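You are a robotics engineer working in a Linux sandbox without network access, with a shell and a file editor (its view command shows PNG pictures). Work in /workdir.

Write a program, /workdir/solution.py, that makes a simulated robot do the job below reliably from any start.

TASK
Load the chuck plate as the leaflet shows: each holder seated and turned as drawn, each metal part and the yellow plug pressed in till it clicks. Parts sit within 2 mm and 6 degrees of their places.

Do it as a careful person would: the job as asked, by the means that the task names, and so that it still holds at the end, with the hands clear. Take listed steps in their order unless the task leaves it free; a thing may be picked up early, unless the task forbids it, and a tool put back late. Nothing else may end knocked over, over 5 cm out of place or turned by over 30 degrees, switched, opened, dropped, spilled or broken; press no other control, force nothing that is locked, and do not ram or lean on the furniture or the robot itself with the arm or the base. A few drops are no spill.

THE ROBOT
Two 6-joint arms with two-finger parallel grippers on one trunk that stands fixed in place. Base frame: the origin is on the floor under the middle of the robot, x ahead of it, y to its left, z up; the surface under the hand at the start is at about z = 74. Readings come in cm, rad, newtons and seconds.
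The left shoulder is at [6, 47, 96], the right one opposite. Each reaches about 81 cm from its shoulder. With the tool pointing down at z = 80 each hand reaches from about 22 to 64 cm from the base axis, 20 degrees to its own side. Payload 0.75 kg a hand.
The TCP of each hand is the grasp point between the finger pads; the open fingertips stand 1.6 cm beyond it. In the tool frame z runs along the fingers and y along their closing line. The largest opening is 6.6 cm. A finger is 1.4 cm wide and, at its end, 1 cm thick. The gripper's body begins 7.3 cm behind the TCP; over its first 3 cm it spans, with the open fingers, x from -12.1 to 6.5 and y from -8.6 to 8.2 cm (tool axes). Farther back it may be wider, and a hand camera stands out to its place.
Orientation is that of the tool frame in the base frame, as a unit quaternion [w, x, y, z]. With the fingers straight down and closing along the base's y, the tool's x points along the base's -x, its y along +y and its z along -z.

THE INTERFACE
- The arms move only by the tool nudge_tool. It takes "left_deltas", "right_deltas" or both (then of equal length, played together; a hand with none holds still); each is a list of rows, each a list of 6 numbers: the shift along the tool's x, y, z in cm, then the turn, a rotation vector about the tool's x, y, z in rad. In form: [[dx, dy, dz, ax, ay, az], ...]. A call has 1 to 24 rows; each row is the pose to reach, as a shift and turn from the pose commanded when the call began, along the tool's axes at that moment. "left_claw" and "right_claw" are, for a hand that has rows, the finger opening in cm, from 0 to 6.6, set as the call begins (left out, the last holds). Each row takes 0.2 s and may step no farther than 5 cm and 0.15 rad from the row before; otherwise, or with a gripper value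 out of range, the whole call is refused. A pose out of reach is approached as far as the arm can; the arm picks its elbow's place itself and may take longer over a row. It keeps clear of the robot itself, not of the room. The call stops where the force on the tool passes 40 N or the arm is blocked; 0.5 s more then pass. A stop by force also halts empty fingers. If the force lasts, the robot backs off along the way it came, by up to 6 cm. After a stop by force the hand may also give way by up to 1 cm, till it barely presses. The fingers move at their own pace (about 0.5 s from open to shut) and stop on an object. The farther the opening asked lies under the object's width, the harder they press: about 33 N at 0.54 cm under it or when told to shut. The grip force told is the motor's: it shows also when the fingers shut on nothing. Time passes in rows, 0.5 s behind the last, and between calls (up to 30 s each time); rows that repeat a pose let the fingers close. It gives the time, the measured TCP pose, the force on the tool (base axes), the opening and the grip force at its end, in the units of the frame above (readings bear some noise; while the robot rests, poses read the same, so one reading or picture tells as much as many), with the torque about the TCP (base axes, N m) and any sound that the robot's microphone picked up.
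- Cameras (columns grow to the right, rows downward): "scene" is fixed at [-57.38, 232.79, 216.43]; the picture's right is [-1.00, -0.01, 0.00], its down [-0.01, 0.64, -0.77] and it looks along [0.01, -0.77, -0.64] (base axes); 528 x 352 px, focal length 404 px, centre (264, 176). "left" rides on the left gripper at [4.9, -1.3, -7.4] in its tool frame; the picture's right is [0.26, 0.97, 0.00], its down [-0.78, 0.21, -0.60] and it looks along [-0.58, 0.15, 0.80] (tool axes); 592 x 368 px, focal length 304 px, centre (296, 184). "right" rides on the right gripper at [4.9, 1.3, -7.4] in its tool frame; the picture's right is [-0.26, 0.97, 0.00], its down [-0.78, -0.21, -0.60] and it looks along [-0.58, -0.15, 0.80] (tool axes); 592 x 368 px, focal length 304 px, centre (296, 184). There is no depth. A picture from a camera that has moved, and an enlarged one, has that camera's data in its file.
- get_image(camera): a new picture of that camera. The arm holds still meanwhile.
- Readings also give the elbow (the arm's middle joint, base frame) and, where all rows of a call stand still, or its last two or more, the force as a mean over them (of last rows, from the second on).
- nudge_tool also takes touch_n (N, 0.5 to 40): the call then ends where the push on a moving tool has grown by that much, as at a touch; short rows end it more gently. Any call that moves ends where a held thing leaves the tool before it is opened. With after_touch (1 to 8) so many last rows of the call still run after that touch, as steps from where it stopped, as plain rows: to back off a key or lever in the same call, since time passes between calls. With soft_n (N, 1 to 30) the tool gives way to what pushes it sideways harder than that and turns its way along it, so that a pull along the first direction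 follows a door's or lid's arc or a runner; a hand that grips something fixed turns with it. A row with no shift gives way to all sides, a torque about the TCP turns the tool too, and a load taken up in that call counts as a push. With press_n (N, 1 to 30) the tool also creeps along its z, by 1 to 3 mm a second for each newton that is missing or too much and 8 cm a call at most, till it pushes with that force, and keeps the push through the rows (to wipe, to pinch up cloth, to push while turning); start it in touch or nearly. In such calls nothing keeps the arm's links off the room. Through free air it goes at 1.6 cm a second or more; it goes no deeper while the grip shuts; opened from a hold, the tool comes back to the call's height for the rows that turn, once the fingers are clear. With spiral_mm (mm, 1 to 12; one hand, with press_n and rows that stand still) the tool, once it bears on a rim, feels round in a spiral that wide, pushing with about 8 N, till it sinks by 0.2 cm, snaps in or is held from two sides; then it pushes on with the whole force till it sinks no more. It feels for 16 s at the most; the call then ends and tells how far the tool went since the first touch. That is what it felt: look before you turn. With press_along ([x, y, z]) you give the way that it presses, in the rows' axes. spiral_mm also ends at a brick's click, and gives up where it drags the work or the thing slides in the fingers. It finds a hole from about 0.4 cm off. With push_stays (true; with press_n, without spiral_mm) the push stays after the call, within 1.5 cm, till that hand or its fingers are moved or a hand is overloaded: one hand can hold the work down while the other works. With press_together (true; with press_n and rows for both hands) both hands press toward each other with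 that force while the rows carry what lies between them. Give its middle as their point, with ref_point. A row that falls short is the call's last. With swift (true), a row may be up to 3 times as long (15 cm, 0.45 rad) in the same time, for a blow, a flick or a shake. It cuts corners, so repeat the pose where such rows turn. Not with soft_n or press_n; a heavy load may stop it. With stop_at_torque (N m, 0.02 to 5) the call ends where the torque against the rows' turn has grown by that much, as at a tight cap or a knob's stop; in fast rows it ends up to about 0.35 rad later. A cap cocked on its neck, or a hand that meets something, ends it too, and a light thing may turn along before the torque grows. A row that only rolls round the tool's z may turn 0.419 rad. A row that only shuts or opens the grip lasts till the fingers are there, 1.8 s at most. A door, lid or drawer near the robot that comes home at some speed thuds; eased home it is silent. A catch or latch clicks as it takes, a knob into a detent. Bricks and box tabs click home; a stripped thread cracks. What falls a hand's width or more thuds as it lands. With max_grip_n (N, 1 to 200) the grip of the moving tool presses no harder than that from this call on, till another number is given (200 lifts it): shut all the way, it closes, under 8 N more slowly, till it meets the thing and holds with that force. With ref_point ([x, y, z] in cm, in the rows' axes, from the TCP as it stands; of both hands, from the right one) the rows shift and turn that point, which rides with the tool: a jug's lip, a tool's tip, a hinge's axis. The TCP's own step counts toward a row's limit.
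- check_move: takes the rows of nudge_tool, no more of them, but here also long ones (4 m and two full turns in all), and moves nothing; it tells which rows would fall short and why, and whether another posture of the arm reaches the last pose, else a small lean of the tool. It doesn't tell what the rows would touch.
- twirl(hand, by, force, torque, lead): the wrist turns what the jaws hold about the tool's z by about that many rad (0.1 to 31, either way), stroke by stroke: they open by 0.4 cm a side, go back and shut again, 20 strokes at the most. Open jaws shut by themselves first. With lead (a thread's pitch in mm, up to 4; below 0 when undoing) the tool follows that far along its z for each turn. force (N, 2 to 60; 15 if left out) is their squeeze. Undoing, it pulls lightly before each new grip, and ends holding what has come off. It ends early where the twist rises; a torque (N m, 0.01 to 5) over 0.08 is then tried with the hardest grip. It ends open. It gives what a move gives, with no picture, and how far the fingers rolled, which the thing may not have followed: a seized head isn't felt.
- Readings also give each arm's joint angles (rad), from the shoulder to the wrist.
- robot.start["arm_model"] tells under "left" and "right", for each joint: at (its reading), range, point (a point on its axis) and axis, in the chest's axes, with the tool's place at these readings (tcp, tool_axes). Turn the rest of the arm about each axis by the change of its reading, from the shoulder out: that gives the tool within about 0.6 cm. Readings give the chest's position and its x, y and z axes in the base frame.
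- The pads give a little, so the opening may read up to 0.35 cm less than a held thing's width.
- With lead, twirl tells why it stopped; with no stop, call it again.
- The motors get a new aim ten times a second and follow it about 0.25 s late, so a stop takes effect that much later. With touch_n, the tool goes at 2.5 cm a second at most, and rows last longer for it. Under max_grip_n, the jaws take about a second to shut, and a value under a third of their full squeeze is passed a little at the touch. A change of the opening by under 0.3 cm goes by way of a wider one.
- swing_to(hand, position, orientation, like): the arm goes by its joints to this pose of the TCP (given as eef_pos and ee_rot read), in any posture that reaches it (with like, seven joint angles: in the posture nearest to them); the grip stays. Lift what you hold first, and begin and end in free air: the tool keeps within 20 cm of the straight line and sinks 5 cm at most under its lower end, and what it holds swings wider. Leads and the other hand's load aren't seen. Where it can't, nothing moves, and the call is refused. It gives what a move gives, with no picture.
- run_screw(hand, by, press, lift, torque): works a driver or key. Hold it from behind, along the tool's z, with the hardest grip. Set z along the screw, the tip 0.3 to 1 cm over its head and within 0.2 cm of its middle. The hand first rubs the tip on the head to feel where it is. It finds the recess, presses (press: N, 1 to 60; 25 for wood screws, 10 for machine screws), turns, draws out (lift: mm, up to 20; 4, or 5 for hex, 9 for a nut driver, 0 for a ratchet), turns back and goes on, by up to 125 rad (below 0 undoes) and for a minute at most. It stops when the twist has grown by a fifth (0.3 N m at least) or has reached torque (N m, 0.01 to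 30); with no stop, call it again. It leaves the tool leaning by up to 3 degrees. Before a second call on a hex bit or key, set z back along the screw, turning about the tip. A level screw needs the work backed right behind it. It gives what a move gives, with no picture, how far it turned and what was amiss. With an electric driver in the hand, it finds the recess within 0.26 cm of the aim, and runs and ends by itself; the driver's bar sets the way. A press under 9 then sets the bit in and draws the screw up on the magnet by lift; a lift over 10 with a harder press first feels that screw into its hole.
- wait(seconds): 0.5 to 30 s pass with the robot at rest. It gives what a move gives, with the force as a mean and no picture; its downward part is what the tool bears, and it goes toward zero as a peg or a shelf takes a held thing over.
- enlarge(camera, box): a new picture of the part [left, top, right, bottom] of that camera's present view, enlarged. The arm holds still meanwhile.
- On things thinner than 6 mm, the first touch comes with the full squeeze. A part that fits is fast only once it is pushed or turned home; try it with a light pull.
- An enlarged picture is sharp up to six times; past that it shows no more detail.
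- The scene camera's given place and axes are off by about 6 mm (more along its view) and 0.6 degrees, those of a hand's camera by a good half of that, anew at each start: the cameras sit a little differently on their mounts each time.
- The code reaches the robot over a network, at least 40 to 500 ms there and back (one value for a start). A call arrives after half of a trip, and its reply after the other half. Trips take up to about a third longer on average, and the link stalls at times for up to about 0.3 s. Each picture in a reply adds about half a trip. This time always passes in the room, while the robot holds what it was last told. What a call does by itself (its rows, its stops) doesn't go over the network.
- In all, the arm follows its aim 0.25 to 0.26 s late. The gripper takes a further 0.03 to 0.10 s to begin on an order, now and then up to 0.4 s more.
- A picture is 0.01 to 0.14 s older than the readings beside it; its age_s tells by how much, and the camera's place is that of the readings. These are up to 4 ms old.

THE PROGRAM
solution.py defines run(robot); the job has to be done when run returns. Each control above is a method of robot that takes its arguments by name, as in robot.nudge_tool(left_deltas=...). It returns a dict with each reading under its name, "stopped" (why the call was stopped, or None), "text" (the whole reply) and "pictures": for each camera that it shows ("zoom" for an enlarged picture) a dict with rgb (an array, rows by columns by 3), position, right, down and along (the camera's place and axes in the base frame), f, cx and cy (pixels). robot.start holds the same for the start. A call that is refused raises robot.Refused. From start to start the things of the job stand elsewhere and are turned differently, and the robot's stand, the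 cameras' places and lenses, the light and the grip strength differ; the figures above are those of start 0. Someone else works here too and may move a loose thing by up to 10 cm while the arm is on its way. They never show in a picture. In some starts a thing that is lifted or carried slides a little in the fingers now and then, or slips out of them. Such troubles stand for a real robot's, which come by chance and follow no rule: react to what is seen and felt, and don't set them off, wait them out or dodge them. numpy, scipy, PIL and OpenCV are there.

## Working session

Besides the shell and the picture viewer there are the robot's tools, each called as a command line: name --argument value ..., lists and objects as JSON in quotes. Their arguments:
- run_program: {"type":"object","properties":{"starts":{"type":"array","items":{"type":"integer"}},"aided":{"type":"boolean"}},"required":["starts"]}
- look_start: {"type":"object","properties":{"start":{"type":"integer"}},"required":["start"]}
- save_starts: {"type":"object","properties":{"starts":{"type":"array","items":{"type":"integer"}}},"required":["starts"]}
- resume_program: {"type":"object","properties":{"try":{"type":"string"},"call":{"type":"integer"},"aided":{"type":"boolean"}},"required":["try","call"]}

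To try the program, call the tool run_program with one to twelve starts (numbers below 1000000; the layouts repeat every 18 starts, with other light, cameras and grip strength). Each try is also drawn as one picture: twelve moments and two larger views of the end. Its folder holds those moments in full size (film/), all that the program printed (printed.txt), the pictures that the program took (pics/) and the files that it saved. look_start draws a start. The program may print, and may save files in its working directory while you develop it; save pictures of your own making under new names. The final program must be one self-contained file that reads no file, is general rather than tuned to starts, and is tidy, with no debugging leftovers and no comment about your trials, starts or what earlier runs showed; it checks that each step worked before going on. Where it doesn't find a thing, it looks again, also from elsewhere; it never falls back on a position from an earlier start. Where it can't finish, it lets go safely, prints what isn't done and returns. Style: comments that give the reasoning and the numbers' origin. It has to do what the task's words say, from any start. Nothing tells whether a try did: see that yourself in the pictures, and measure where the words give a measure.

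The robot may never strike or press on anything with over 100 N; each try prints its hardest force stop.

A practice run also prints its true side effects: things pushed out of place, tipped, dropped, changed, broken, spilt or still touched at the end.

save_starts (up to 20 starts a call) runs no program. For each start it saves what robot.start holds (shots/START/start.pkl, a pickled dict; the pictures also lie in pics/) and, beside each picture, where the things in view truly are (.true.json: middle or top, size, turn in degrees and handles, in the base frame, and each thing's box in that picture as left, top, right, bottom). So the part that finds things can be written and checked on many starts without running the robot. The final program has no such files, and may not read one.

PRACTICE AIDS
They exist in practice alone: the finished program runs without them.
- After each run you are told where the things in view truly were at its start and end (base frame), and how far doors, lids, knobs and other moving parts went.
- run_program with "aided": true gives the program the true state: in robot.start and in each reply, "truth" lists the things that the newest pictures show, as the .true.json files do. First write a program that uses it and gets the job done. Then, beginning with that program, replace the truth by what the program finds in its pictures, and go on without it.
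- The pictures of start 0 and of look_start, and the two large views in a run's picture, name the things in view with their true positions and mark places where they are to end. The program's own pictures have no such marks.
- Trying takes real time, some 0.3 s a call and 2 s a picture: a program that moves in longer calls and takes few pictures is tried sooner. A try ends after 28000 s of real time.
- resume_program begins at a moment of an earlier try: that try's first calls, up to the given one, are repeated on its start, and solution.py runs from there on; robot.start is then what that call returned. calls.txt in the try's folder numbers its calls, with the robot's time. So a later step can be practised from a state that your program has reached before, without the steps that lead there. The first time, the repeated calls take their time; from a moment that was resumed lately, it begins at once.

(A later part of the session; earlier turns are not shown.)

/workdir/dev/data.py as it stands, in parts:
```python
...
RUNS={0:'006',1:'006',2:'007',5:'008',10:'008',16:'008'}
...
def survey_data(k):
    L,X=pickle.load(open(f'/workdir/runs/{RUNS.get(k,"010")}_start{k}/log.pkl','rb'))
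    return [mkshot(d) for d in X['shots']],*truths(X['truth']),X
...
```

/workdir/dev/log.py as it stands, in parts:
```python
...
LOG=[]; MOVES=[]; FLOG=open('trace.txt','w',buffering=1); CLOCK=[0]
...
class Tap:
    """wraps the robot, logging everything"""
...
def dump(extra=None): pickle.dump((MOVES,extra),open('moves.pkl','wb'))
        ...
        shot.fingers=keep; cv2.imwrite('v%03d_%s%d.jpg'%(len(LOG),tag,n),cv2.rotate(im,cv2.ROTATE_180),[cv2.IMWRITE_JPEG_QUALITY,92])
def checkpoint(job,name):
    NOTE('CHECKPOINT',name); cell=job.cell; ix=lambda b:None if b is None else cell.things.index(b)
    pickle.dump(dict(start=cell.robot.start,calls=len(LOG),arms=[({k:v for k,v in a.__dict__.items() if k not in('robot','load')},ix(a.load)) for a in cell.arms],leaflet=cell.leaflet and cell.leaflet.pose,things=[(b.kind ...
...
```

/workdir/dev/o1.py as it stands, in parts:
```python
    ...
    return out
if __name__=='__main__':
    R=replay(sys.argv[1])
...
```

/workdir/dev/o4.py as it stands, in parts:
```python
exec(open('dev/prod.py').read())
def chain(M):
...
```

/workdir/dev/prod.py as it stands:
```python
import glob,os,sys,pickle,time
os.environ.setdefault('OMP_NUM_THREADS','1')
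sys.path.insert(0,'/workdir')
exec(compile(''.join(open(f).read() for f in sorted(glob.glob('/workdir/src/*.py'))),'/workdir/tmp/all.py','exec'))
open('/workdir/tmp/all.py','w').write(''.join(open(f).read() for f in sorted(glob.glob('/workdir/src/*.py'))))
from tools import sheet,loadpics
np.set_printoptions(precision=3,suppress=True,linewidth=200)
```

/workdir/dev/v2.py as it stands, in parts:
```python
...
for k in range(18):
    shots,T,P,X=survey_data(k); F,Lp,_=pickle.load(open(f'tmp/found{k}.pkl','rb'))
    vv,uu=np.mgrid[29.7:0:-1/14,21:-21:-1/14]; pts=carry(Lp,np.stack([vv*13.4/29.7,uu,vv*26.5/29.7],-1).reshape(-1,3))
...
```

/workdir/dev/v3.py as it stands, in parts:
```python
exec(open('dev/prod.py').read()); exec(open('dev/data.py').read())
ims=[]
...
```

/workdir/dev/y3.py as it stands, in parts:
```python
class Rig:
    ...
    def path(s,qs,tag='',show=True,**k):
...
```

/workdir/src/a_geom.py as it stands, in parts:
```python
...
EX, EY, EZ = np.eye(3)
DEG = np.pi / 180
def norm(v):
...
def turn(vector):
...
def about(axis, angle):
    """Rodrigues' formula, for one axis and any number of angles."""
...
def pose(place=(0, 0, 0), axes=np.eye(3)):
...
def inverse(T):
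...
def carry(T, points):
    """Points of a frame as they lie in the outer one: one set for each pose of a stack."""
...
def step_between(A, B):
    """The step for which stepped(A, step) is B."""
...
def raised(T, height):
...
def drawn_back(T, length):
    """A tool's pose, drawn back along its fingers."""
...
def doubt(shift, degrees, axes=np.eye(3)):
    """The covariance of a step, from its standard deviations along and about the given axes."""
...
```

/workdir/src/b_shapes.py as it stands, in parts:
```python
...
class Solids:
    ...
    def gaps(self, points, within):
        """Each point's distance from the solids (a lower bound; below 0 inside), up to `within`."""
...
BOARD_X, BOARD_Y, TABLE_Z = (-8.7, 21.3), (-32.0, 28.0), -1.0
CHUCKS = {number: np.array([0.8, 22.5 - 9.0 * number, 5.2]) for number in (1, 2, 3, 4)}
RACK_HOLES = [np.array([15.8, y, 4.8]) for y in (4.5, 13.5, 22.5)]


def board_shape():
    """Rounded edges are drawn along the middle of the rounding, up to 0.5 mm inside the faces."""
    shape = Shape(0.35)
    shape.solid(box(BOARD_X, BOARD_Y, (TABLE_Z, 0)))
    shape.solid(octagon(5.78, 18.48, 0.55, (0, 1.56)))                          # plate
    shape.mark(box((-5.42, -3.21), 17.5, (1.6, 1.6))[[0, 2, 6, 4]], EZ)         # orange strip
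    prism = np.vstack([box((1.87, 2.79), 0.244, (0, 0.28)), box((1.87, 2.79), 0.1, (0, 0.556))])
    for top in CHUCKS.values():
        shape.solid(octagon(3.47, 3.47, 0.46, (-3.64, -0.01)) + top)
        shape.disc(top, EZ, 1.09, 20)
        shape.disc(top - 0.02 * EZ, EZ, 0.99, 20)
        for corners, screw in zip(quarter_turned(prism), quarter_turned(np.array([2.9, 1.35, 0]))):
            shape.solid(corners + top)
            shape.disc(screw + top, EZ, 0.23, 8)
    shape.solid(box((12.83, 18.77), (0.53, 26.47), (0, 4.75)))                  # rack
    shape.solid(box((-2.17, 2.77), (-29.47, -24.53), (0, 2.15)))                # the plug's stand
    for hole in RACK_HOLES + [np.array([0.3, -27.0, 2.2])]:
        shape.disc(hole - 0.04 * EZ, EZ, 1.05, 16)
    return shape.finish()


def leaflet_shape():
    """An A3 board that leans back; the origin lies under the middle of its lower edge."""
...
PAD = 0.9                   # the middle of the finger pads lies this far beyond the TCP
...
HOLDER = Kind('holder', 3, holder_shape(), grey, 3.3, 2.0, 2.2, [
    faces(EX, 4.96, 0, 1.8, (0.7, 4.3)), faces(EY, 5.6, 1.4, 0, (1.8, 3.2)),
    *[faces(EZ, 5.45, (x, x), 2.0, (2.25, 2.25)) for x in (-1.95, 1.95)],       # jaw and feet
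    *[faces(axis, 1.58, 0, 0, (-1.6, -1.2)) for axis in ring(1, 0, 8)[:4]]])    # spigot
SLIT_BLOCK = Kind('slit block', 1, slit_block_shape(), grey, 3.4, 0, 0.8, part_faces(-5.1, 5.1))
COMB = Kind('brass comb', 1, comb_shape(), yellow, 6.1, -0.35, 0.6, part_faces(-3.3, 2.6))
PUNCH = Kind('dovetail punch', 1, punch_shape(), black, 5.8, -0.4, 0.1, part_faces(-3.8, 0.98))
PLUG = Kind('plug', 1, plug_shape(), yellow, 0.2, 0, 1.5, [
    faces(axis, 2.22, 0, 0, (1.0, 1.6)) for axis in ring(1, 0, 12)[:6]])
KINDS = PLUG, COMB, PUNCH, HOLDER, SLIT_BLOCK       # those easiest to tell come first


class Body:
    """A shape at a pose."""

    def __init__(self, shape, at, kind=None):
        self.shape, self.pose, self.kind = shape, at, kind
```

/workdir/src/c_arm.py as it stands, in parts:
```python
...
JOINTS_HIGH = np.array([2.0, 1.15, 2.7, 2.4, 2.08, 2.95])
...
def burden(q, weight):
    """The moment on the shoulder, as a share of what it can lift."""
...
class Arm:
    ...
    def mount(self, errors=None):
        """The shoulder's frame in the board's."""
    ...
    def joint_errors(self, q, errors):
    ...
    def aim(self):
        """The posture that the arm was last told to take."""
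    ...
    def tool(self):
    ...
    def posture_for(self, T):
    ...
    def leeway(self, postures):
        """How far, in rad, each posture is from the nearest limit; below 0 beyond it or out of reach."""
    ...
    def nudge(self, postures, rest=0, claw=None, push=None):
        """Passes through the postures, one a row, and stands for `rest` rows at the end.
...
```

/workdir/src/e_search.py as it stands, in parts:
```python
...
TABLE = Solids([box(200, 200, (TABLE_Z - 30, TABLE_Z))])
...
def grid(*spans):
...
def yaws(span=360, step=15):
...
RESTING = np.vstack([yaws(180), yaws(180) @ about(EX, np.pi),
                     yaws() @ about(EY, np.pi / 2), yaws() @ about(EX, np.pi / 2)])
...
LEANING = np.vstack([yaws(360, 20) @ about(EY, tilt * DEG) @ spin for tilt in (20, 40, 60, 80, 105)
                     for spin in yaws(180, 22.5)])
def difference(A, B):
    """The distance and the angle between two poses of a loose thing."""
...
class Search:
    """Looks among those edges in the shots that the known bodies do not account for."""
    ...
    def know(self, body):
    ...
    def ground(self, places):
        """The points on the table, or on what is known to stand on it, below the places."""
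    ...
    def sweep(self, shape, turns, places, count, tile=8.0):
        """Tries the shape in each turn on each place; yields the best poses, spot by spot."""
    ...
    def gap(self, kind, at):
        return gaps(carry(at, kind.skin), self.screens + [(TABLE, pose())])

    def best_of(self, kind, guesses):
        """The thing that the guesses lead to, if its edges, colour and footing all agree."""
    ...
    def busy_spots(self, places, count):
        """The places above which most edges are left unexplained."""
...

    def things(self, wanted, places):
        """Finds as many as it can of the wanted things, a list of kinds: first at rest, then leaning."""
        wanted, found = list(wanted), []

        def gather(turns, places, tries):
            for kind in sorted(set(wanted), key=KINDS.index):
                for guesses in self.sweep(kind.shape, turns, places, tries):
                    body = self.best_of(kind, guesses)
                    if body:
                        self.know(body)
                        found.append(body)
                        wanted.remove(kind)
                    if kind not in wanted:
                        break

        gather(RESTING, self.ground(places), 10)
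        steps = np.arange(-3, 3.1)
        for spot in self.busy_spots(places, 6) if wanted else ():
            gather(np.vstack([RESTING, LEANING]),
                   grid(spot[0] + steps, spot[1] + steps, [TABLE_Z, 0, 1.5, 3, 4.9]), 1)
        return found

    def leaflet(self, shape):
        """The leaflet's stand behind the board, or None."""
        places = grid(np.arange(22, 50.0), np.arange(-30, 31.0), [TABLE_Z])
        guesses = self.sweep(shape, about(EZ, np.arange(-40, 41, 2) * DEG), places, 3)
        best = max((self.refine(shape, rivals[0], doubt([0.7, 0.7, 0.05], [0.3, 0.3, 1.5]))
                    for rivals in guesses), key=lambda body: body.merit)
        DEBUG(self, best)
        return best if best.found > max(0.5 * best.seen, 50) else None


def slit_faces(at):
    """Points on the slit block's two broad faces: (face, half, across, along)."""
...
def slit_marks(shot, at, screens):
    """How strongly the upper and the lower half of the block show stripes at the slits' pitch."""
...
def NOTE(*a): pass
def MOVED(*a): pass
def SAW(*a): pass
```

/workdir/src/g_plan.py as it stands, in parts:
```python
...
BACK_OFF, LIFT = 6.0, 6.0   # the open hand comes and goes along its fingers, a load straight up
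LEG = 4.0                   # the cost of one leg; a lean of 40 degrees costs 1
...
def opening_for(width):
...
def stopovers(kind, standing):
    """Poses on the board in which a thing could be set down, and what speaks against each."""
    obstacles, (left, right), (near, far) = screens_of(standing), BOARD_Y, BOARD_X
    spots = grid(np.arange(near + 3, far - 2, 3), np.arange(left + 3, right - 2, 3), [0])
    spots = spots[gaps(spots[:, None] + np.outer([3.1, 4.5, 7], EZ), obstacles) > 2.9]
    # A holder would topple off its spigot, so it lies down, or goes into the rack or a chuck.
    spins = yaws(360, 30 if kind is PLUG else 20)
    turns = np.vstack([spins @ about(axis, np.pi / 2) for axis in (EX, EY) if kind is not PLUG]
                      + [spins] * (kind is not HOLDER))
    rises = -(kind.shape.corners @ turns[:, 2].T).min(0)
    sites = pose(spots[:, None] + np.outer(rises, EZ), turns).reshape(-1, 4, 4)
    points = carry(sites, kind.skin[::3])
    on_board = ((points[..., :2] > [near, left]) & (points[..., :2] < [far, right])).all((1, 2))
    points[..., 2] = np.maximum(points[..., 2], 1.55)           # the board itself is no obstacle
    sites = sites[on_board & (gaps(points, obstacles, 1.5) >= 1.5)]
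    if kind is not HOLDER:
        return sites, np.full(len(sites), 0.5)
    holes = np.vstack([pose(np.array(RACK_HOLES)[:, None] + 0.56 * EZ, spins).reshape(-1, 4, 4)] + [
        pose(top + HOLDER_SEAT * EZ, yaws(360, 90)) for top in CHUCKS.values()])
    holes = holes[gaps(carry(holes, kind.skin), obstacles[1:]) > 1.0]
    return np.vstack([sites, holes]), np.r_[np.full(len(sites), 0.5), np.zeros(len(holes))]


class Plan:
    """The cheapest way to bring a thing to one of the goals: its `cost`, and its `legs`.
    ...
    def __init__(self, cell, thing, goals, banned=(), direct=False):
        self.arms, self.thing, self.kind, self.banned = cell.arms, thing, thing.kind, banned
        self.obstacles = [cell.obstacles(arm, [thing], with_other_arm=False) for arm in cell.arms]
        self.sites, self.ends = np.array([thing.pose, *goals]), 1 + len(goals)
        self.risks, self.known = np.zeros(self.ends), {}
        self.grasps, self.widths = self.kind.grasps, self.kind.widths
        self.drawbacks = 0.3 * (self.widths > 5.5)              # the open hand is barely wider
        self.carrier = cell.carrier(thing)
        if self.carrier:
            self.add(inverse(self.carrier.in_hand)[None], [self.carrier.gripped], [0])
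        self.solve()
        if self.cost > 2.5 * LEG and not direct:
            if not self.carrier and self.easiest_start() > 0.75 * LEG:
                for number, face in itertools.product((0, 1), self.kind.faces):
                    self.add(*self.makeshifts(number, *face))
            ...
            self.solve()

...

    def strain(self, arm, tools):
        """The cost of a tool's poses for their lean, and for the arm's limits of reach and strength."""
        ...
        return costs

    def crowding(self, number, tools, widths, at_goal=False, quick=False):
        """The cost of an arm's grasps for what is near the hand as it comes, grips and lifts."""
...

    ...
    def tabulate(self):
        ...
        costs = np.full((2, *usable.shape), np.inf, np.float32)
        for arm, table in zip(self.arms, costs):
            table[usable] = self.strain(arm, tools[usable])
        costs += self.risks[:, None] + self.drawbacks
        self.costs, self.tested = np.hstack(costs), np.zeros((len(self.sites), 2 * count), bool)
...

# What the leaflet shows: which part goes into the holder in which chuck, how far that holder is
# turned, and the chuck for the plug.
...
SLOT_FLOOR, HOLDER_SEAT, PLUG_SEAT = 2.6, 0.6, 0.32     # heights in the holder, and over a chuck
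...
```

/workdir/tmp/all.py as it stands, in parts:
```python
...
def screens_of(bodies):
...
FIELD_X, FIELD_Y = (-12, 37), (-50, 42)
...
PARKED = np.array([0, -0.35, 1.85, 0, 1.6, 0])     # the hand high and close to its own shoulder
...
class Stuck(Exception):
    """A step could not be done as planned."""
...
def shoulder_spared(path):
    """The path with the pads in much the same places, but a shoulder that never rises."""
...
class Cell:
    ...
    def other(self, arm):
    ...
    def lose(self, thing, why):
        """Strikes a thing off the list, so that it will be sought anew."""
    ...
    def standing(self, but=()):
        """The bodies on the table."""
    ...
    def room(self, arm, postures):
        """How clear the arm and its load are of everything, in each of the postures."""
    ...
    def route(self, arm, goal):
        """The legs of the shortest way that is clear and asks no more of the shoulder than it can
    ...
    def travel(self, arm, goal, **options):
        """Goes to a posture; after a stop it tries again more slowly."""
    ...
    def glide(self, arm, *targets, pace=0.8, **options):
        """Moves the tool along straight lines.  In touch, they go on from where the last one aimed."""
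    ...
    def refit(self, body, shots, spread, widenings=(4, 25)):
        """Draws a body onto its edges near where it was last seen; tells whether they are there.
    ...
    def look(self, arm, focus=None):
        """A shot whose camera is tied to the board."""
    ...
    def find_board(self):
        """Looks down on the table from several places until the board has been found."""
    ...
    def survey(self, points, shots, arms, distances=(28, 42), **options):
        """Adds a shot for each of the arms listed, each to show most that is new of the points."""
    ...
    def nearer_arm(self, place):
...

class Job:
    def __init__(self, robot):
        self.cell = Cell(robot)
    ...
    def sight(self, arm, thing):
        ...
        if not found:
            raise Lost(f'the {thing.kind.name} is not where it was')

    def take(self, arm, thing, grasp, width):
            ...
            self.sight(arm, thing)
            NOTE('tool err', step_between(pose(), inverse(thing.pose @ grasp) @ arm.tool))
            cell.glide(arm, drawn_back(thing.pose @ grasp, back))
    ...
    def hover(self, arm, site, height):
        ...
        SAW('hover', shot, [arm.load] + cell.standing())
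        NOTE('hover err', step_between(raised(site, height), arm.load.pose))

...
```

```bash
cd /workdir; cat > dev/ed.py <<'EOF'
def sub(path,old,new,count=1):
    s=open(path).read(); assert old in s,(path,old[:60]); open(path,'w').write(s.replace(old,new,count))
def between(path,a,b,new):
    s=open(path).read(); i=s.index(a); j=s.index(b,i) if b else len(s); open(path,'w').write(s[:i]+new+s[j:])
EOF
python - <<'EOF'
exec(open('dev/ed.py').read())
f='src/b_shapes.py'
sub(f,"""RACK_HOLES = [np.array([15.8, y, 4.8]) for y in (4.5, 13.5, 22.5)]
""","""RACK_HOLES = [np.array([15.8, y, 4.8]) for y in (4.5, 13.5, 22.5)]
STAND_HOLE = np.array([0.3, -27.0, 2.2])
BORES = np.array([*CHUCKS.values(), *RACK_HOLES, STAND_HOLE])
""")
sub(f,"RACK_HOLES + [np.array([0.3, -27.0, 2.2])]","RACK_HOLES + [STAND_HOLE]")
sub(f,"""KINDS = PLUG, COMB, PUNCH, HOLDER, SLIT_BLOCK       # those easiest to tell come first
""","""KINDS = PLUG, COMB, PUNCH, HOLDER, SLIT_BLOCK       # those easiest to tell come first
SEATS = {HOLDER: 0.6, PLUG: 0.32}                   # their origins' heights over a bore's rim
SLOT_FLOOR, SLOT_RIM = 2.6, 4.98


def in_holder(kind, holder_pose):
    return holder_pose @ pose((SLOT_FLOOR + kind.foot) * EZ)
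""")
f='src/e_search.py'
sub(f,"""        return gaps(carry(at, kind.skin), self.screens + [(TABLE, pose())])
""","""        \"\"\"How far a thing floats over its footing.  The board's solids lack their bores.\"\"\"
        points = carry(at, kind.skin)
        points = points[norm((points[:, None] - BORES)[..., :2]).min(1) > 1.2]
        return gaps(points, self.screens + [(TABLE, pose())])
""")
between(f,"    def things(self, wanted, places):","    def leaflet(",'''    def sockets(self, kind):
        """Yields the likeliest pose in a bore or a holder, where a sweep would pass it over."""
        if kind in SEATS:
            groups = [pose(bore + SEATS[kind] * EZ, yaws(180)) for bore in BORES]
        else:
            groups = [in_holder(kind, body.pose[None]) for body in self.known if body.kind is HOLDER]
        rated = [(merit, T) for poses in groups
                 for merit, T in zip(self.merit(kind.shape, poses[0])(poses, 3), poses)]
        yield [T for merit, T in sorted(rated, key=lambda pair: -pair[0])[:1] if merit > 0.15]

    def things(self, wanted, places):
        """Finds as many as it can of the wanted things, a list of kinds: first at rest, then leaning."""
        wanted, found = list(wanted), []

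        def gather(guess):
            for kind in sorted(set(wanted), key=KINDS.index):
                for guesses in guess(kind):
                    body = self.best_of(kind, guesses)
                    if body:
                        self.know(body)
                        found.append(body)
                        wanted.remove(kind)
                    if kind not in wanted:
                        break

        gather(lambda kind: self.sweep(kind.shape, RESTING, self.ground(places), 10))
        for _ in range(len(wanted)):
            gather(self.sockets)
        steps, turns = np.arange(-3, 3.1), np.vstack([RESTING, LEANING])
        for x, y, _ in self.busy_spots(places, 6) if wanted else ():
            near = grid(x + steps, y + steps, [TABLE_Z, 0, 1.5, 3, 4.9])
            gather(lambda kind: self.sweep(kind.shape, turns, near, 1))
        return found

''')
f='src/g_plan.py'
sub(f,"""    holes = np.vstack([pose(np.array(RACK_HOLES)[:, None] + 0.56 * EZ, spins).reshape(-1, 4, 4)] + [
        pose(top + HOLDER_SEAT * EZ, yaws(360, 90)) for top in CHUCKS.values()])
""","""    holes = np.vstack([pose(hole + 0.56 * EZ, spins) for hole in RACK_HOLES]
                      + [pose(top + SEATS[HOLDER] * EZ, yaws(360, 90)) for top in CHUCKS.values()])
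""")
between(f,"    def strain(","    def crowding(",'''    def strain(self, arm, tools, lifting=True):
        """The cost of a tool's poses for their lean, and for the arm's limits of reach and strength."""
        postures = arm.posture_for(tools)
        spare, costs = arm.leeway(postures), np.full(len(tools), np.inf)
        within, weight = spare > 0, self.kind.weight
        postures, lean = postures[within], np.arccos(np.clip(-tools[within, 2, 2], -1, 1))
        excess = burden(postures, weight) - arm.strength
        heavy = np.clip(1 + excess / 0.04, 0, 1)
        # What is too heavy for the shoulder has to be raised by the elbow, which needs bend to
        # spare, and be folded in by the wrist, which has to relieve the shoulder enough.
        folded = postures * [1, 1, 1, 0, 0, 1] + [0, 0, -0.15, 0.8, JOINTS_HIGH[4], 0]
        lift = (heavy * (0.5 + 3 * np.exp((0.7 - postures[:, 2]) / 0.1))
                + 60 * (burden(folded, weight) - arm.strength + 0.01).clip(0))
        costs[within] = ((lean / (40 * DEG)) ** 2 + 2 * np.exp(-spare[within] / 0.12) + 0.5 * heavy
                         + 10 * excess.clip(0) + np.broadcast_to(lifting, len(tools))[within] * lift)
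        return costs

''')
sub(f,"""        for arm, table in zip(self.arms, costs):
            table[usable] = self.strain(arm, tools[usable])
""","""        rows = np.nonzero(usable)[0]
        for arm, table in zip(self.arms, costs):
            table[usable] = self.strain(arm, tools[usable], (rows == 0) | (rows >= self.ends))
""")
sub(f,"""        self.risks, self.known = np.zeros(self.ends), {}
""","""        self.risks, self.known = np.zeros(self.ends), {}
        # A goal is barred while another thing is in it or over it.
        loose = screens_of(cell.standing([thing, cell.board]))
        for height in (0, 3, 6):
            self.risks[1:][gaps(carry(raised(goals, height), self.kind.skin), loose) < -0.25] = np.inf
""")
between(f,"# What the leaflet shows",None,'')
s=open(f).read().rstrip('\n')+'\n'; open(f,'w').write(s)
EOF
cat > src/h_job.py <<'EOF'


# ----------------------------------------------------------------------------------------------
# The job.
# ----------------------------------------------------------------------------------------------

class Goal:
    """A place of the leaflet's.  `mouth` is the height over it at which a thing enters it."""

    def __init__(self, kind, chuck, quarter_turns=0):
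        self.kind, self.words = kind, f'the {kind.name} at chuck {chuck}'
        seat = pose(CHUCKS[chuck], about(EZ, quarter_turns * np.pi / 2))
        if kind in SEATS:
            self.holder, self.pose = None, raised(seat, SEATS[kind])
        else:
            self.holder = next(goal for goal in HOLDER_GOALS if goal.words.endswith(str(chuck)))
            self.pose = in_holder(kind, self.holder.pose)
        self.poses = self.pose @ pose(axes=yaws(360, 30 if kind is PLUG else 180))

    def holds(self, thing):
        """Whether the thing sits here.  A look is good to a millimetre and a degree or two."""
        shift, angle = difference(self.pose, thing.pose)
        if self.kind is PLUG:
            angle = np.arccos(min(thing.pose[2, 2], 1)) / 2
        return thing.kind is self.kind and shift < 0.25 and angle < 5 * DEG


# The leaflet's steps: the holders, with the one in chuck 2 across the others; the parts; the plug.
HOLDER_GOALS = [Goal(HOLDER, 1), Goal(HOLDER, 2, quarter_turns=1), Goal(HOLDER, 4)]
STEPS = [HOLDER_GOALS, [Goal(SLIT_BLOCK, 1), Goal(COMB, 2), Goal(PUNCH, 4)], [Goal(PLUG, 3)]]


def mouth_of(kind, site):
    """How high over a site a thing enters its bore or slot; 0 if it is just set down there."""
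    in_bore = site[2, 2] > 0.99 and norm((BORES - site[:3, 3])[:, :2]).min() < 0.3
    return in_bore * (kind.foot - SEATS[kind] if kind in SEATS else SLOT_RIM - SLOT_FLOOR)


class Job:
    def __init__(self, robot):
        self.cell = Cell(robot)
        self.fitted = {}                            # for each goal reached, the thing in it
        self.banned = []                            # grasps that failed, each with its arm
        self.setbacks = collections.Counter()       # for each kind

    # -- knowing where things are --------------------------------------------------------------

    def missing(self):
        kinds = [thing.kind for thing in self.cell.things]
        return [kind for kind in KINDS for _ in range(kind.count - kinds.count(kind))]

    def confirm(self, shots):
        """Strikes off each thing whose place the shots show plainly, but without it."""
        cell = self.cell
        for thing in cell.standing([cell.board, cell.leaflet]):
            before = thing.pose
            if cell.refit(thing, shots, doubt(0.15, 1), widenings=(9,)):
                if len(shots) == 1 and difference(before, thing.pose)[0] < 0.5:
                    thing.pose = before             # a glance is no better than what was known
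            elif thing.seen > 25 and thing.found < 0.45 * thing.seen:
                print(cell.lose(thing, 'is no longer where it was'))
        self.fitted = {goal: thing for goal, thing in self.fitted.items()
                       if thing in cell.things and goal.holds(thing)}

    def search(self, shots, middle, reach):
        """Surveys the field within `reach` of `middle`, and looks there for all that is missing."""
        cell, spots = self.cell, grid(np.arange(*FIELD_X), np.arange(*FIELD_Y), [0])
        spots = spots[norm((spots - middle)[:, :2]) < reach]
        whole = reach > 50
        arms = np.repeat(cell.arms, 6) if whole else [cell.nearer_arm(middle)] * 4
        cell.survey(spots[(spots % (4 if whole else 2) == 0).all(1)] + 2 * EZ, shots, arms)
        self.confirm(shots)
        search = Search(shots, cell.standing())
        if cell.leaflet is None:
            cell.leaflet = search.leaflet(leaflet_shape())
            search = Search(shots, cell.standing())
        found = search.things(self.missing(), spots)
        cell.things += found
        NOTE('found', [(b.kind.name, b.pose[:3, 3].round(1), round(b.pose[2, 2], 2)) for b in found])
        for thing in found:
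            if thing.kind is SLIT_BLOCK:
                self.tell_ends(thing, shots)

    def tell_ends(self, block, shots):
        """The slit block's outline is the same upside down, so its slits have to be seen."""
        cell, close_ups = self.cell, []
        for _ in range(5):
            screens = screens_of(cell.standing([block]))
            upper, lower = sum(slit_marks(shot, block.pose, screens) for shot in shots + close_ups)
            NOTE('slits', upper * 1e4, lower * 1e4)
            # A fair view of the slits gives 0.0005 or more, and a plain half a twentieth of that.
            if max(upper, lower) > 2e-4 + 5 * min(upper, lower):
                break
            cell.survey(slit_faces(block.pose)[:, :, ::6, ::8].reshape(-1, 3), close_ups,
                        [cell.nearer_arm(block.pose[:3, 3])], (18, 30), steepness=(25, 80))
        if lower > upper:
            block.pose = block.pose @ pose(axes=about(EX, np.pi))

    def take_stock(self, shots=()):
        """Finds what is missing: first round where a thing was lost, then all over, twice."""
        cell, shots = self.cell, list(shots)
        for reach in (15, 100, 100):
            if (self.missing() or cell.leaflet is None) and (reach > 50 or cell.lost_at is not None):
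                self.search(shots, np.zeros(3) if reach > 50 else cell.lost_at, reach)
        cell.lost_at, cell.surveyed = None, True

    # -- taking and placing --------------------------------------------------------------------

    def sight(self, arm, thing):
        cell = self.cell
        shot = cell.look(arm)
        found = cell.refit(thing, [shot], doubt(0.15, 1))
        SAW('sight', shot, cell.standing())
        if not found:
            raise cell.lose(thing, 'is not where it was')
        return shot

    def withdraw(self, arm, width):
        """Takes all force off the arm, opens the hand and draws it back."""
        arm.load = None
        arm.nudge(np.array([arm.posture] * 2), push=np.zeros(3))
        arm.nudge(arm.aim[None], 3, claw=opening_for(width), push=np.zeros(3))
        self.cell.glide(arm, drawn_back(arm.tool, BACK_OFF))

    def take(self, thing, leg):
        cell, arm, planned = self.cell, leg.arm, thing.pose
        cell.travel(cell.other(arm), PARKED)
        cell.travel(arm, arm.posture_for(drawn_back(planned @ leg.grasp, BACK_OFF)),
                    claw=opening_for(leg.width))
        self.confirm([self.sight(arm, thing)])
        shift, angle = difference(planned, thing.pose)
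        if not cell.surveyed or shift > 0.8 or angle > 10 * DEG:
            raise Stuck(f'things have moved near the {thing.kind.name}')
        try:
            cell.glide(arm, drawn_back(thing.pose @ leg.grasp, 2.5))
            self.sight(arm, thing)
            for _ in range(2):
                cell.glide(arm, thing.pose @ leg.grasp)
                NOTE('tool err', step_between(pose(), inverse(thing.pose @ leg.grasp) @ arm.tool))
                if norm(step_between(thing.pose @ leg.grasp, arm.tool)[:3]) < 0.25:
                    break
            arm.nudge(arm.aim[None], 4, claw=0, push=np.zeros(3))
            # The pads give by 0.35 cm at most, and a skew grasp reads wider.
            if not -0.45 < arm.opening - leg.width < 0.9:
                raise cell.lose(thing, 'was not gripped')
        except Stuck:
            self.banned.append((arm, planned @ leg.grasp))
            self.withdraw(arm, leg.width)
            raise
        arm.load, arm.gripped = thing, leg.width
        arm.held = inverse(arm.eye) @ between_pads(thing.kind, inverse(arm.tool) @ thing.pose, leg.width)

    def carry_to(self, arm, at, **options):
        self.cell.glide(arm, at @ inverse(arm.in_hand), **options)

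    def line_up(self, arm, at):
        """Corrects by sight until the load's lower end is within a millimetre or so of its aim."""
        tip = pose(-arm.load.kind.foot * EZ * (at[2, 2] > 0.99))
        for _ in range(3):
            self.carry_to(arm, at)
            shot = self.cell.look(arm)
            error = step_between(at @ tip, arm.load.pose @ tip)
            NOTE('hover err', error, shot.saw_load)
            if norm(error[:2]) < 0.13 and abs(error[2]) < 0.4 and norm(error[3:]) < 2 * DEG:
                break
        SAW('hover', shot, [arm.load] + self.cell.standing())

    def sink(self, arm, site, mouth, most):
        """Lowers the load in short steps, and pushes harder each time it sinks no more, up to
        `most` N or a click.  It is not pushed while it bears on the rim.
        """
        cell, clicks, push = self.cell, self.cell.clicks, 4
        height = (arm.tool @ arm.in_hand - site)[2, 3]
        while push <= most and not (cell.clicks > clicks and height < 0.25):
            self.carry_to(arm, raised(site, max(height - 0.6, 0)), push=-push * EZ, pace=0.25)
            before, height = height, (arm.tool @ arm.in_hand - site)[2, 3]
            NOTE('sink', push, step_between(site, arm.tool @ arm.in_hand))
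            if height > before - 0.15:
                if height > mouth - 0.2:
                    break
                push += 4
        return cell.clicks > clicks

    def place(self, arm, site, in_it=False):
        """Puts the load on or into a site, and lets go."""
        cell, thing = self.cell, arm.load
        mouth = mouth_of(thing.kind, site)
        clicking = mouth > 0 and thing.kind is not HOLDER
        if not in_it:
            cell.travel(arm, arm.posture_for(raised(site, mouth + 2.8) @ inverse(arm.in_hand)))
            cell.look(arm)
        # The slot's bevels take up 2 mm.  Should the sight be off by more, aims beside it are tried.
        for aside in 0 * EX, 0 * EX, EX, -EX, EY, -EY:
            if not in_it:
                self.line_up(arm, raised(site, mouth + 0.7) @ pose(0.15 * aside))
            # The catches take about 12 N.
            clicked = self.sink(arm, site @ pose(0.15 * aside), mouth, 28 if clicking else 8)
            shot, in_it = cell.look(arm), False
            SAW('in', shot, [arm.load] + cell.standing())
            height = (thing.pose - site)[2, 3]
            NOTE('placed', clicked, step_between(site, thing.pose))
            if height < (0.6 if mouth == 0 else 0.1 if clicking and not clicked else 0.3):
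                break
            self.carry_to(arm, raised(thing.pose, max(mouth + 0.7 - height, 0.5)))
        else:
            raise Stuck(f'the {thing.kind.name} would not go into its place')
        self.withdraw(arm, arm.gripped)
        self.sight(arm, thing)
        NOTE('RESTS', step_between(site, thing.pose))

    def put_down(self, arm):
        """Gets rid of the load: on a free place if it can, else gently on whatever is below."""
        cell, thing = self.cell, arm.load
        legs = Plan(cell, thing, stopovers(thing.kind, cell.standing())[0], direct=True).legs
        try:
            if legs:
                self.place(arm, legs[0].site)
        except Stuck as trouble:
            print(trouble)
        if arm.load:
            height = np.inf
            while arm.tool[2, 3] < height - 0.3:
                height = arm.tool[2, 3]
                cell.glide(arm, raised(arm.tool, -0.8), push=-3 * EZ)
            thing.pose = arm.tool @ arm.in_hand
            self.withdraw(arm, arm.gripped)
            self.sight(arm, thing)

    # -- the order of things -------------------------------------------------------------------

    def plan(self, thing, goals, direct=False):
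        plan = Plan(self.cell, thing, np.vstack([goal.poses for goal in goals]), self.banned, direct)
        plan.goals = goals
        return plan

    def next_plan(self):
        """A plan for a thing of the leaflet's earliest step that can still be worked on; or None."""
        for step in STEPS:
            goals = [goal for goal in step if goal not in self.fitted and self.setbacks[goal.kind] < 9
                     and (goal.holder is None or goal.holder in self.fitted)]
            things = [thing for thing in self.cell.things if thing not in self.fitted.values()
                      and any(goal.kind is thing.kind for goal in goals)]
            plans = {(thing, goal): self.plan(thing, [goal], direct=True)
                     for thing in things for goal in goals if goal.kind is thing.kind}
            if step is HOLDER_GOALS and plans:
                # The holders are alike, so they are dealt out as suits the arms best, and those
                # that are easy to get go first, which makes room for the others.
                deal = min((list(zip(things, order)) for order in itertools.permutations(goals)),
                           key=lambda pairs: sum(min(plans[pair].cost, 14) for pair in pairs))
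                plan = min((plans[pair] for pair in deal), key=lambda plan: plan.cost)
                if plan.cost < 2.5 * LEG:
                    return plan
                things.sort(key=lambda thing: self.cell.nearer_arm(thing.pose[:3, 3]) and min(
                    norm(arm.mount()[:3, 3] - thing.pose[:3, 3]) for arm in self.cell.arms))
            elif plans:
                # Each part that is fitted stands in the way of the next, so the hardest goes first.
                things = [thing for thing, _ in sorted(plans, key=lambda pair: -plans[pair].cost)]
            for thing in things:
                plan = self.plan(thing, [goal for goal in goals if goal.kind is thing.kind])
                if plan.legs:
                    return plan

    def carry_out(self, plan):
        """Does a plan's first leg.  What follows is planned anew from how the thing then lies."""
        cell, thing, leg = self.cell, plan.thing, plan.legs[0]
        arm, start = leg.arm, thing.pose
        self.take(thing, leg)
        shift, angle = difference(thing.pose, leg.site)
        in_it = leg.last and shift < mouth_of(thing.kind, leg.site) - 0.3 and angle < 8 * DEG
        try:
            if not in_it:
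                cell.glide(arm, raised(arm.tool, LIFT))
                shot = cell.look(arm)
                SAW('lift', shot, [thing] + cell.standing())
                NOTE('in hand', shot.saw_load, arm.opening, step_between(inverse(leg.grasp), arm.in_hand))
            for last_try in (False, False, True):
                shift, angle = difference(inverse(leg.grasp), arm.in_hand)
                if shift > 0.5 or angle > 6 * DEG:
                    legs = self.plan(thing, plan.goals).legs
                    if not legs:
                        raise Stuck(f'the {thing.kind.name} sits too badly in the hand')
                    leg = legs[0]
                try:
                    self.place(arm, leg.site, in_it)
                    break
                except Stuck as trouble:
                    if last_try or not arm.load:
                        raise
                    print(trouble)
                    in_it = False
        except Stuck:
            if arm.load:
                self.banned.append((arm, start @ plan.legs[0].grasp))
            raise
        self.fitted.update({goal: thing for goal in plan.goals if leg.last and goal.holds(thing)})

    def inspect(self):
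        """Looks over the plate with both hands; tells whether all that was fitted still sits."""
        cell, shots, count = self.cell, [], len(self.fitted)
        if count:
            cell.survey(np.vstack([carry(thing.pose, thing.shape.points[::12])
                                   for thing in self.fitted.values()]), shots, cell.arms, (22, 34),
                        steepness=(35, 70))
            self.confirm(shots)
        return len(self.fitted) == count

    def work(self):
        cell = self.cell
        self.take_stock([cell.find_board()])
        CHECKPOINT(self)
        for _ in range(45):
            plan = None
            try:
                for arm in cell.arms:
                    if arm.load:
                        self.put_down(arm)
                if not cell.surveyed:
                    self.take_stock()
                plan = self.next_plan()
                if plan:
                    PLANNED(plan)
                    self.carry_out(plan)
                    CHECKPOINT(self)
                elif self.inspect():
                    return
            except Stuck as trouble:
                print(trouble)
                NOTE('TROUBLE', trouble)
                self.setbacks[plan and plan.thing.kind] += 1

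    def finish(self):
        """Lets go of any load, takes the hands out of the way and tells what is not done."""
        for arm in self.cell.arms:
            for action in (lambda: arm.load and self.put_down(arm), lambda: self.cell.travel(arm, PARKED)):
                try:
                    action()
                except Stuck as trouble:
                    print(trouble)
        undone = [goal.words for step in STEPS for goal in step if goal not in self.fitted]
        print('Not done: ' + ', '.join(undone) if undone else 'The chuck plate is loaded.')


def run(robot):
    job = Job(robot)
    try:
        job.work()
    except Stuck as trouble:
        print(trouble)
    job.finish()
EOF
python - <<'EOF'
exec(open('dev/ed.py').read())
sub('src/h_job.py','''        self.kind, self.words = kind, f'the {kind.name} at chuck {chuck}'
''','''        self.kind, self.chuck = kind, chuck
''')
sub('src/h_job.py',"if goal.words.endswith(str(chuck)))","if goal.chuck == chuck)")
sub('src/h_job.py',"[goal.words for step","[f'the {goal.kind.name} at chuck {goal.chuck}' for step")
sub('src/h_job.py','''A place of the leaflet's.  `mouth` is the height over it at which a thing enters it.''','''A place that the leaflet shows filled, and all the poses in which a thing fills it.''')
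sub('src/h_job.py','''                things.sort(key=lambda thing: self.cell.nearer_arm(thing.pose[:3, 3]) and min(
                    norm(arm.mount()[:3, 3] - thing.pose[:3, 3]) for arm in self.cell.arms))
''','''                things.sort(key=lambda thing: thing.pose[0, 3])
''')
sub('src/h_job.py','''class Job:
''','''def between_pads(kind, T, width):
    """A thing's pose in the tool's frame, once the pads have squared and centred it."""
    axis, _, low, high = max((face for face in kind.faces if face[1] == width),
                             key=lambda face: abs(T[1, :3] @ face[0]))
    axis = T[:3, :3] @ axis
    T = pose(PAD * EZ, turn(np.cross(axis, EY) * np.sign(axis[1]))) @ pose(-PAD * EZ) @ T
    return pose(-carry(T, (low + high) / 2) * EY) @ T


class Job:
''')
sub('src/e_search.py','def SAW(*a): pass','def SAW(*a): pass\ndef CHECKPOINT(*a): pass\ndef PLANNED(*a): pass\n')
s=open('dev/log.py').read()
s=s[:s.index('def checkpoint(')]+'''def descr(p):
    th=p.thing; at=th.pose; out=[]
    for a,G,w,to,last in p.legs:
        l=[np.arccos(-(T@G)[2,2])/DEG for T in (at,to)]; q=[a.posture_for(T@G) for T in (at,to)]; b=[burden(x,th.kind.weight) for x in q]; at=to
        mk='' if (np.abs(th.kind.grasps-G).max((1,2))<1e-6).any() else ' MK%s'%drawn_back(G,-PAD)[:3,3].round(1)
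        out.append('%s%.1f%s %.0f>%.0f b%.2f>%.2f e%.2f>%.2f@%.0f,%.0f%s'%(a.side[0],w,mk,*l,*b,q[0][2],q[1][2],*to[:2,3],'' if last else 'U' if to[2,2]>.9 else 'L'))
    return '%s %.1f [%s]'%(th.kind.name[-4:],p.cost,'; '.join(out))
def PLANNED(p): NOTE('PLAN',descr(p))
def CHECKPOINT(job):
    NOTE('CHECKPOINT','cpu %.0f'%time.process_time()); cell=job.cell; ix=lambda b:None if b is None else cell.things.index(b); G=sum(STEPS,[])
    pickle.dump(dict(start=cell.robot.start,calls=len(LOG),arms=[({k:v for k,v in a.__dict__.items() if k not in('robot','load')},ix(a.load)) for a in cell.arms],leaflet=cell.leaflet and cell.leaflet.pose,things=[(b.kind.name,b.pose) for b in cell.things],fitted={G.index(k):ix(b) for k,b in job.fitted.items()}),open(f'cp_{len(LOG)}.pkl','wb'))
def restore(robot,path):
    D=pickle.load(open(path,'rb')); job=Job(Tap(robot,D['start'])); cell=job.cell; KN={k.name:k for k in KINDS}; LOG.extend([None]*D['calls']); G=sum(STEPS,[])
    cell.things=[Body(KN[n].shape,p,KN[n]) for n,p in D['things']]; cell.leaflet=Body(leaflet_shape(),D['leaflet']); cell.surveyed=True
    for a,(d,l) in zip(cell.arms,D['arms']): a.__dict__.update(d); a.load=None if l is None else cell.things[l]
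    job.fitted={G[k]:cell.things[i] for k,i in D['fitted'].items()}
    return job
_print=print
def print(*a,**k):
    _print(*a,**k)
    if 'file' not in k: _print('#%d PRINT'%len(LOG),*a,file=FLOG)
RESUME=None
_run=run
def run(robot):
    try:
        if not RESUME: return _run(Tap(robot))
        job=restore(robot,RESUME); job.cell.find_board=lambda:None; ts=job.take_stock
        job.take_stock=lambda shots=():None if shots else ts()
        job.work(); job.finish()
    finally: dump(); NOTE('END cpu %.0f'%time.process_time())
'''
open('dev/log.py','w').write(s)
EOF
cat > dev/p1.py <<'EOF'
exec(open('dev/prod.py').read()); exec(open('dev/data.py').read())
KN={k.name:k for k in KINDS}; _s=open('dev/log.py').read(); exec(_s[_s.index('def descr'):_s.index('def PLANNED')])
def mkjob(k):
    L,X=pickle.load(open(f'/workdir/runs/{RUNS.get(k,"010")}_start{k}/log.pkl','rb'))
    class R: start=X['start']
    job=Job(R); cell=job.cell; F,Lp,P=pickle.load(open(f'tmp/found{k}.pkl','rb'))
    for a,(g,e,s) in zip(cell.arms,X['arms']): a.guess,a.errors,a.spread=g,e,s; a.q=PARKED.copy()
    cell.leaflet=Body(leaflet_shape(),Lp); cell.things=[Body(KN[n].shape,p,KN[n]) for n,p in F]; cell.surveyed=True
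    for b in cell.things:
        if b.kind is SLIT_BLOCK and k in(0,2,4,9,15): b.pose=b.pose@pose(axes=about(EX,np.pi))
    return job
def mkcell(k): return mkjob(k).cell
def setq(a,q): a.q=q-a.joint_errors(q,a.errors); a.q=q-a.joint_errors(a.q,a.errors)
def simulate(job,routes=True):
    cell=job.cell; out=[]
    for n in range(20):
        p=job.next_plan()
        if not p: break
        a,G,w,site,last=p.legs[0]; th=p.thing; msg=descr(p)
        if routes:
          try:
            setq(cell.other(a),PARKED); a.opening=opening_for(w); cell.route(a,a.posture_for(drawn_back(th.pose@G,BACK_OFF)))
            a.load,a.opening,a.held=th,w,inverse(a.eye)@inverse(G); path=a.posture_for(raised(th.pose@G,np.linspace(0,LIFT,12)))
            if burden(path[0],a.weight)>a.strength: path=shoulder_spared(path)
            setq(a,path[-1]); t=time.time(); legs=cell.route(a,a.posture_for(raised(site,mouth_of(th.kind,site)+2.8)@G))
            if len(legs)>3 or time.time()-t>3: msg+=' R%d/%.0fs/room%.1f'%(len(legs),time.time()-t,cell.room(a,np.vstack(legs)).min())
          except Stuck as e: msg+=' NOROUTE(%s)'%('loaded' if a.load else 'empty')
          a.load=None; setq(a,a.posture_for(drawn_back(site@G,BACK_OFF))); 
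        th.pose=site; job.fitted.update({g:th for g in p.goals if last and g.holds(th)})
        if p.cost>7 or 'R' in msg: out.append(msg)
    return len(job.fitted),out
if __name__=='__main__':
  for k in map(int,sys.argv[1:]):
    job=mkjob(k); t=time.time(); n,out=simulate(job)
    print(k,'done',n,'t%.0f'%(time.time()-t),'\n    '.join(['']+out),flush=True)
EOF
python dev/p1.py 13 3 1; ./build.sh dev/log.py
```

```text
13 done 7 t9 
    lder 8.2 [r5.6 30>30 b0.97>0.51 e0.87>2.26@1,-14]
    lder 9.1 [l5.6 8>40 b0.91>0.86 e1.02>1.42@1,4]
3 done 7 t7 
    lder 7.0 [r5.0 20>20 b0.94>0.60 e0.99>1.99@1,-14]
1 done 7 t19 
    lder 7.2 [l5.0 30>30 b0.97>0.93 e0.95>1.10@1,-14]
    lock 13.1 [r2.5 30>30 b0.89>0.94 e1.29>1.04@9,-2U; l4.9 10>10 b0.93>0.67 e0.93>1.60@1,14]
    unch 10.3 [r4.9 10>10 b1.03>0.84 e1.09>1.51@1,-14]
    comb 7.1 [r4.9 20>20 b0.92>1.12 e1.53>0.70@1,4]
```

```bash
cd /workdir; (python dev/p1.py 0 2 4 5 6 7 8 9 10 11 12 14 15 16 17 > tmp/p1_all.txt 2>&1 &)
```

```text
(no output)
```

run_program --starts '[13,3,1]'

```text
start 13: the program ran to its end; ended at 1105 s after 404 calls; force stops 0; side effects: none; picture: runs/027_start13/film.png
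truly, at the start (base frame, cm): sprung holder middle [49.5, 20.8, 79.0], turned -47.0 degrees; sprung holder middle [44.6, 2.0, 78.9], turned -180.0 degrees; sprung holder middle [59.4, -9.8, 79.0], turned 73.0 degrees; slit block middle [53.5, -25.7, 80.1], turned -157.0 degrees; brass comb middle [38.0, -31.6, 78.3], turned -103.0 degrees; dovetail punch middle [28.0, -40.5, 78.8], turned -149.0 degrees; blanking plug middle [52.9, -41.3, 77.0], turned 10.0 degrees; chuck plate middle [35.7, -10.0, 77.9], turned -90.0 degrees; chuck kit board middle [42.0, -12.0, 76.9], turned -90.0 degrees
truly, at the end (base frame, cm): sprung holder middle [36.5, -23.5, 80.8], turned 180.0 degrees; sprung holder middle [36.4, 3.5, 80.8], turned 0.0 degrees; sprung holder middle [36.4, -5.6, 80.8], turned 90.0 degrees; slit block middle [36.4, 3.5, 88.5], turned -180.0 degrees; brass comb middle [36.4, -5.6, 86.7], turned -90.0 degrees; dovetail punch middle [36.5, -23.5, 87.2], turned 180.0 degrees; blanking plug middle [36.5, -14.5, 80.4], turned -65.0 degrees; blue parts case middle [34.0, -61.0, 74.8], turned -8.0 degrees; red parts case middle [48.0, -60.5, 74.8], turned 7.0 degrees; brown mailer left inner wall middle [38.1, -72.6, 74.1], turned to 0.0 degrees (shut 90.0, open 0.0)
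truly, parts that move: brown mailer left inner wall turns from 90 (shut) to 0 (open) degrees: 0 at the start, 0 to 0 on the way, 0 at the end; brown mailer left wall top turns from 90 (shut) to 0 (open) degrees: 0 at the start, 0 to 0 on the way, 0 at the end; brown mailer left outer wall turns from 90 (shut) to 0 (open) degrees: -0 at the start, -0 to -0 on the way, -0 at the end; brown mailer left back ear turns from 90 (shut) to 0 (open) degrees: 0 at the start, 0 to 0 on the way, 0 at the end; brown mailer left lid wing turns from 90 (shut) to 0 (open) degrees: 0 at the start, 0 to 0 on the way, 0 at the end; brown mailer left front ear turns from 90 (shut) to 0 (open) degrees: -0 at the start, -0 to -0 on the way, -0 at the end
the holder slipped out of the fingers
The chuck plate is loaded.

start 3: the program ran to its end; ended at 585 s after 272 calls; force stops 0; side effects: none; picture: runs/027_start3/film.png
truly, at the start (base frame, cm): sprung holder middle [58.5, 22.4, 79.0], turned 178.0 degrees; sprung holder middle [47.4, 6.2, 80.3], turned 166.0 degrees; sprung holder middle [58.9, -13.6, 79.0], turned -51.0 degrees; slit block middle [48.5, -17.4, 80.1], turned -171.0 degrees; brass comb middle [28.9, -35.9, 78.3], turned 105.0 degrees; dovetail punch middle [59.2, -30.2, 77.8], turned 6.0 degrees; blanking plug middle [45.0, -28.6, 77.0], turned 18.0 degrees; chuck plate middle [35.7, -5.0, 77.9], turned -90.0 degrees; chuck kit board middle [42.0, -7.0, 76.9], turned -90.0 degrees; red parts case middle [48.0, -55.5, 74.8], turned 7.0 degrees; blue parts case middle [34.0, -56.0, 74.8], turned -8.0 degrees; brown mailer left inner wall middle [38.1, -67.6, 74.1], turned to 0.0 degrees (shut 90.0, open 0.0); brown mailer left wall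 top middle [38.1, -70.8, 74.1], turned to 0.0 degrees (shut 90.0, open 0.0); brown mailer left outer wall middle [38.1, -74.0, 74.1], turned to -0.0 degrees (shut 90.0, open 0.0); brown mailer left back ear middle [46.1, -75.0, 74.1], turned to 0.0 degrees (shut 90.0, open 0.0); chuck plate leaflet middle [76.4, 0.4, 87.3], turned -84.0 degrees
truly, at the end (base frame, cm): sprung holder middle [36.5, -0.5, 80.8], turned -90.0 degrees; sprung holder middle [36.4, 8.5, 80.8], turned -180.0 degrees; sprung holder middle [36.5, -18.5, 80.8], turned 0.0 degrees; slit block middle [36.4, 8.5, 88.5], turned -180.0 degrees; brass comb middle [36.5, -0.5, 86.7], turned 90.0 degrees; dovetail punch middle [36.5, -18.5, 87.2], turned 0.0 degrees; blanking plug middle [36.5, -9.5, 80.4], turned -23.0 degrees; blue parts case middle [34.0, -56.0, 74.8], turned -8.0 degrees; red parts case middle [48.0, -55.5, 74.8], turned 7.0 degrees; brown mailer left inner wall middle [38.1, -67.6, 74.1], turned to 0.0 degrees (shut 90.0, open 0.0); brown mailer left wall top middle [38.1, -70.8, 74.1], turned to 0.0 degrees (shut 90.0, open 0.0); brown mailer left outer wall middle [38.1, -74.0, 74.1], turned to -0.0 degrees (shut 90.0, open 0.0); brown mailer left front ear middle [30.1, -75.0, 74.1], turned to -0.0 degrees (shut 90.0, open 0.0)
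truly, parts that move: brown mailer left inner wall turns from 90 (shut) to 0 (open) degrees: 0 at the start, 0 to 0 on the way, 0 at the end; brown mailer left wall top turns from 90 (shut) to 0 (open) degrees: 0 at the start, 0 to 0 on the way, 0 at the end; brown mailer left outer wall turns from 90 (shut) to 0 (open) degrees: -0 at the start, -0 to -0 on the way, -0 at the end; brown mailer left back ear turns from 90 (shut) to 0 (open) degrees: 0 at the start, 0 to 0 on the way, 0 at the end; brown mailer left front ear turns from 90 (shut) to 0 (open) degrees: -0 at the start, -0 to -0 on the way, -0 at the end
The chuck plate is loaded.

start 1: the program ran to its end; ended at 1325 s after 535 calls; force stops 15, the hardest at 40 N; side effects: load comb on the floor; load comb was dropped, not set down; picture: runs/027_start1/film.png
truly, at the start (base frame, cm): sprung holder middle [57.8, 14.2, 79.0], turned -4.0 degrees; sprung holder middle [58.9, 5.7, 79.0], turned 56.0 degrees; sprung holder middle [60.6, 28.7, 79.0], turned -107.0 degrees; slit block middle [61.2, -21.1, 79.1], turned 143.0 degrees; brass comb middle [52.2, -21.5, 78.3], turned -108.0 degrees; dovetail punch middle [47.0, -5.7, 78.8], turned 74.0 degrees; blanking plug middle [33.8, -31.4, 76.0], turned -38.0 degrees; chuck plate middle [35.7, 5.0, 77.9], turned -90.0 degrees; chuck kit board middle [42.0, 3.0, 76.9], turned -90.0 degrees
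truly, at the end (base frame, cm): sprung holder middle [36.4, 18.5, 80.8], turned 0.0 degrees; sprung holder middle [36.5, -8.5, 80.8], turned 0.0 degrees; sprung holder middle [36.5, 9.5, 80.8], turned -90.0 degrees; slit block middle [36.4, 18.5, 88.5], turned 0.0 degrees; brass comb middle [25.1, -39.0, 2.4], turned -166.0 degrees; dovetail punch middle [36.5, -8.5, 87.2], turned 0.0 degrees; blanking plug middle [36.5, 0.5, 80.4], turned 119.0 degrees; blue parts case middle [34.0, -46.0, 74.8], turned -8.0 degrees; brown mailer left inner wall middle [38.1, -57.6, 74.1], turned to 0.0 degrees (shut 90.0, open 0.0); red parts case middle [48.0, -45.5, 74.8], turned 7.0 degrees; brown mailer left wall top middle [38.1, -60.7, 74.1], turned to 0.0 degrees (shut 90.0, open 0.0); brown mailer left outer wall middle [38.1, -64.0, 74.1], turned to -0.0 degrees (shut 90.0, open 0.0); brown mailer left front ear middle [30.1, -65.0, 74.1], turned to -0.0 degrees (shut 90.0, open 0.0); brown mailer left back ear middle [46.1, -64.9, 74.1], turned to 0.0 degrees (shut 90.0, open 0.0)
truly, parts that move: brown mailer left inner wall turns from 90 (shut) to 0 (open) degrees: 0 at the start, 0 to 0 on the way, 0 at the end; brown mailer left wall top turns from 90 (shut) to 0 (open) degrees: 0 at the start, 0 to 0 on the way, 0 at the end; brown mailer left outer wall turns from 90 (shut) to 0 (open) degrees: -0 at the start, -0 to -0 on the way, -0 at the end; brown mailer left front ear turns from 90 (shut) to 0 (open) degrees: -0 at the start, -0 to -0 on the way, -0 at the end; brown mailer left back ear turns from 90 (shut) to 0 (open) degrees: 0 at the start, 0 to 0 on the way, 0 at the end; brown mailer front wall turns from 90 (shut) to 0 (open) degrees: -0 at the start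, -0 to -0 on the way, -0 at the end; brown mailer left lid wing turns from 90 (shut) to 0 (open) degrees: 0 at the start, 0 to 0 on the way, 0 at the end; brown mailer back wall turns from 90 (shut) to 0 (open) degrees: -0 at the start, -0 to -0 on the way, -0 at the end
the right arm: stopped in row 11 (right hand): the force on the tool passed its limit at 40 N (the readings are from after the stop); the commanded pose is now the measured one
the right arm: stopped in row 2 (right hand): the force on the tool passed its limit at 40 N (the readings are from after the stop); the commanded pose is now the measured one
the right arm: stopped in row 5 (right hand): the force on the tool passed its limit at 40 N (the readings are from after the stop); the commanded pose is now the measured one
the right arm: stopped in row 3 (right hand): the force on the tool passed its limit at 40 N (the readings are from after the stop); the commanded pose is now the measured one
the right arm: stopped in row 7 (right hand): the force on the tool passed its limit at 40 N (the readings are from after the stop); the commanded pose is now the measured one
the right arm: stopped in row 3 (right hand): the force on the tool passed its limit at 40 N (the readings are from after the stop); the commanded pose is now the measured one
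the right arm: stopped in row 4 (right hand): the force on the tool passed its limit at 40 N (the readings are from after the stop); the commanded pose is now the measured one
no clear way for the right arm
no clear way for the right arm
no clear way for the right arm
the brass comb is not where it was
Not done: the brass comb at chuck 2
```

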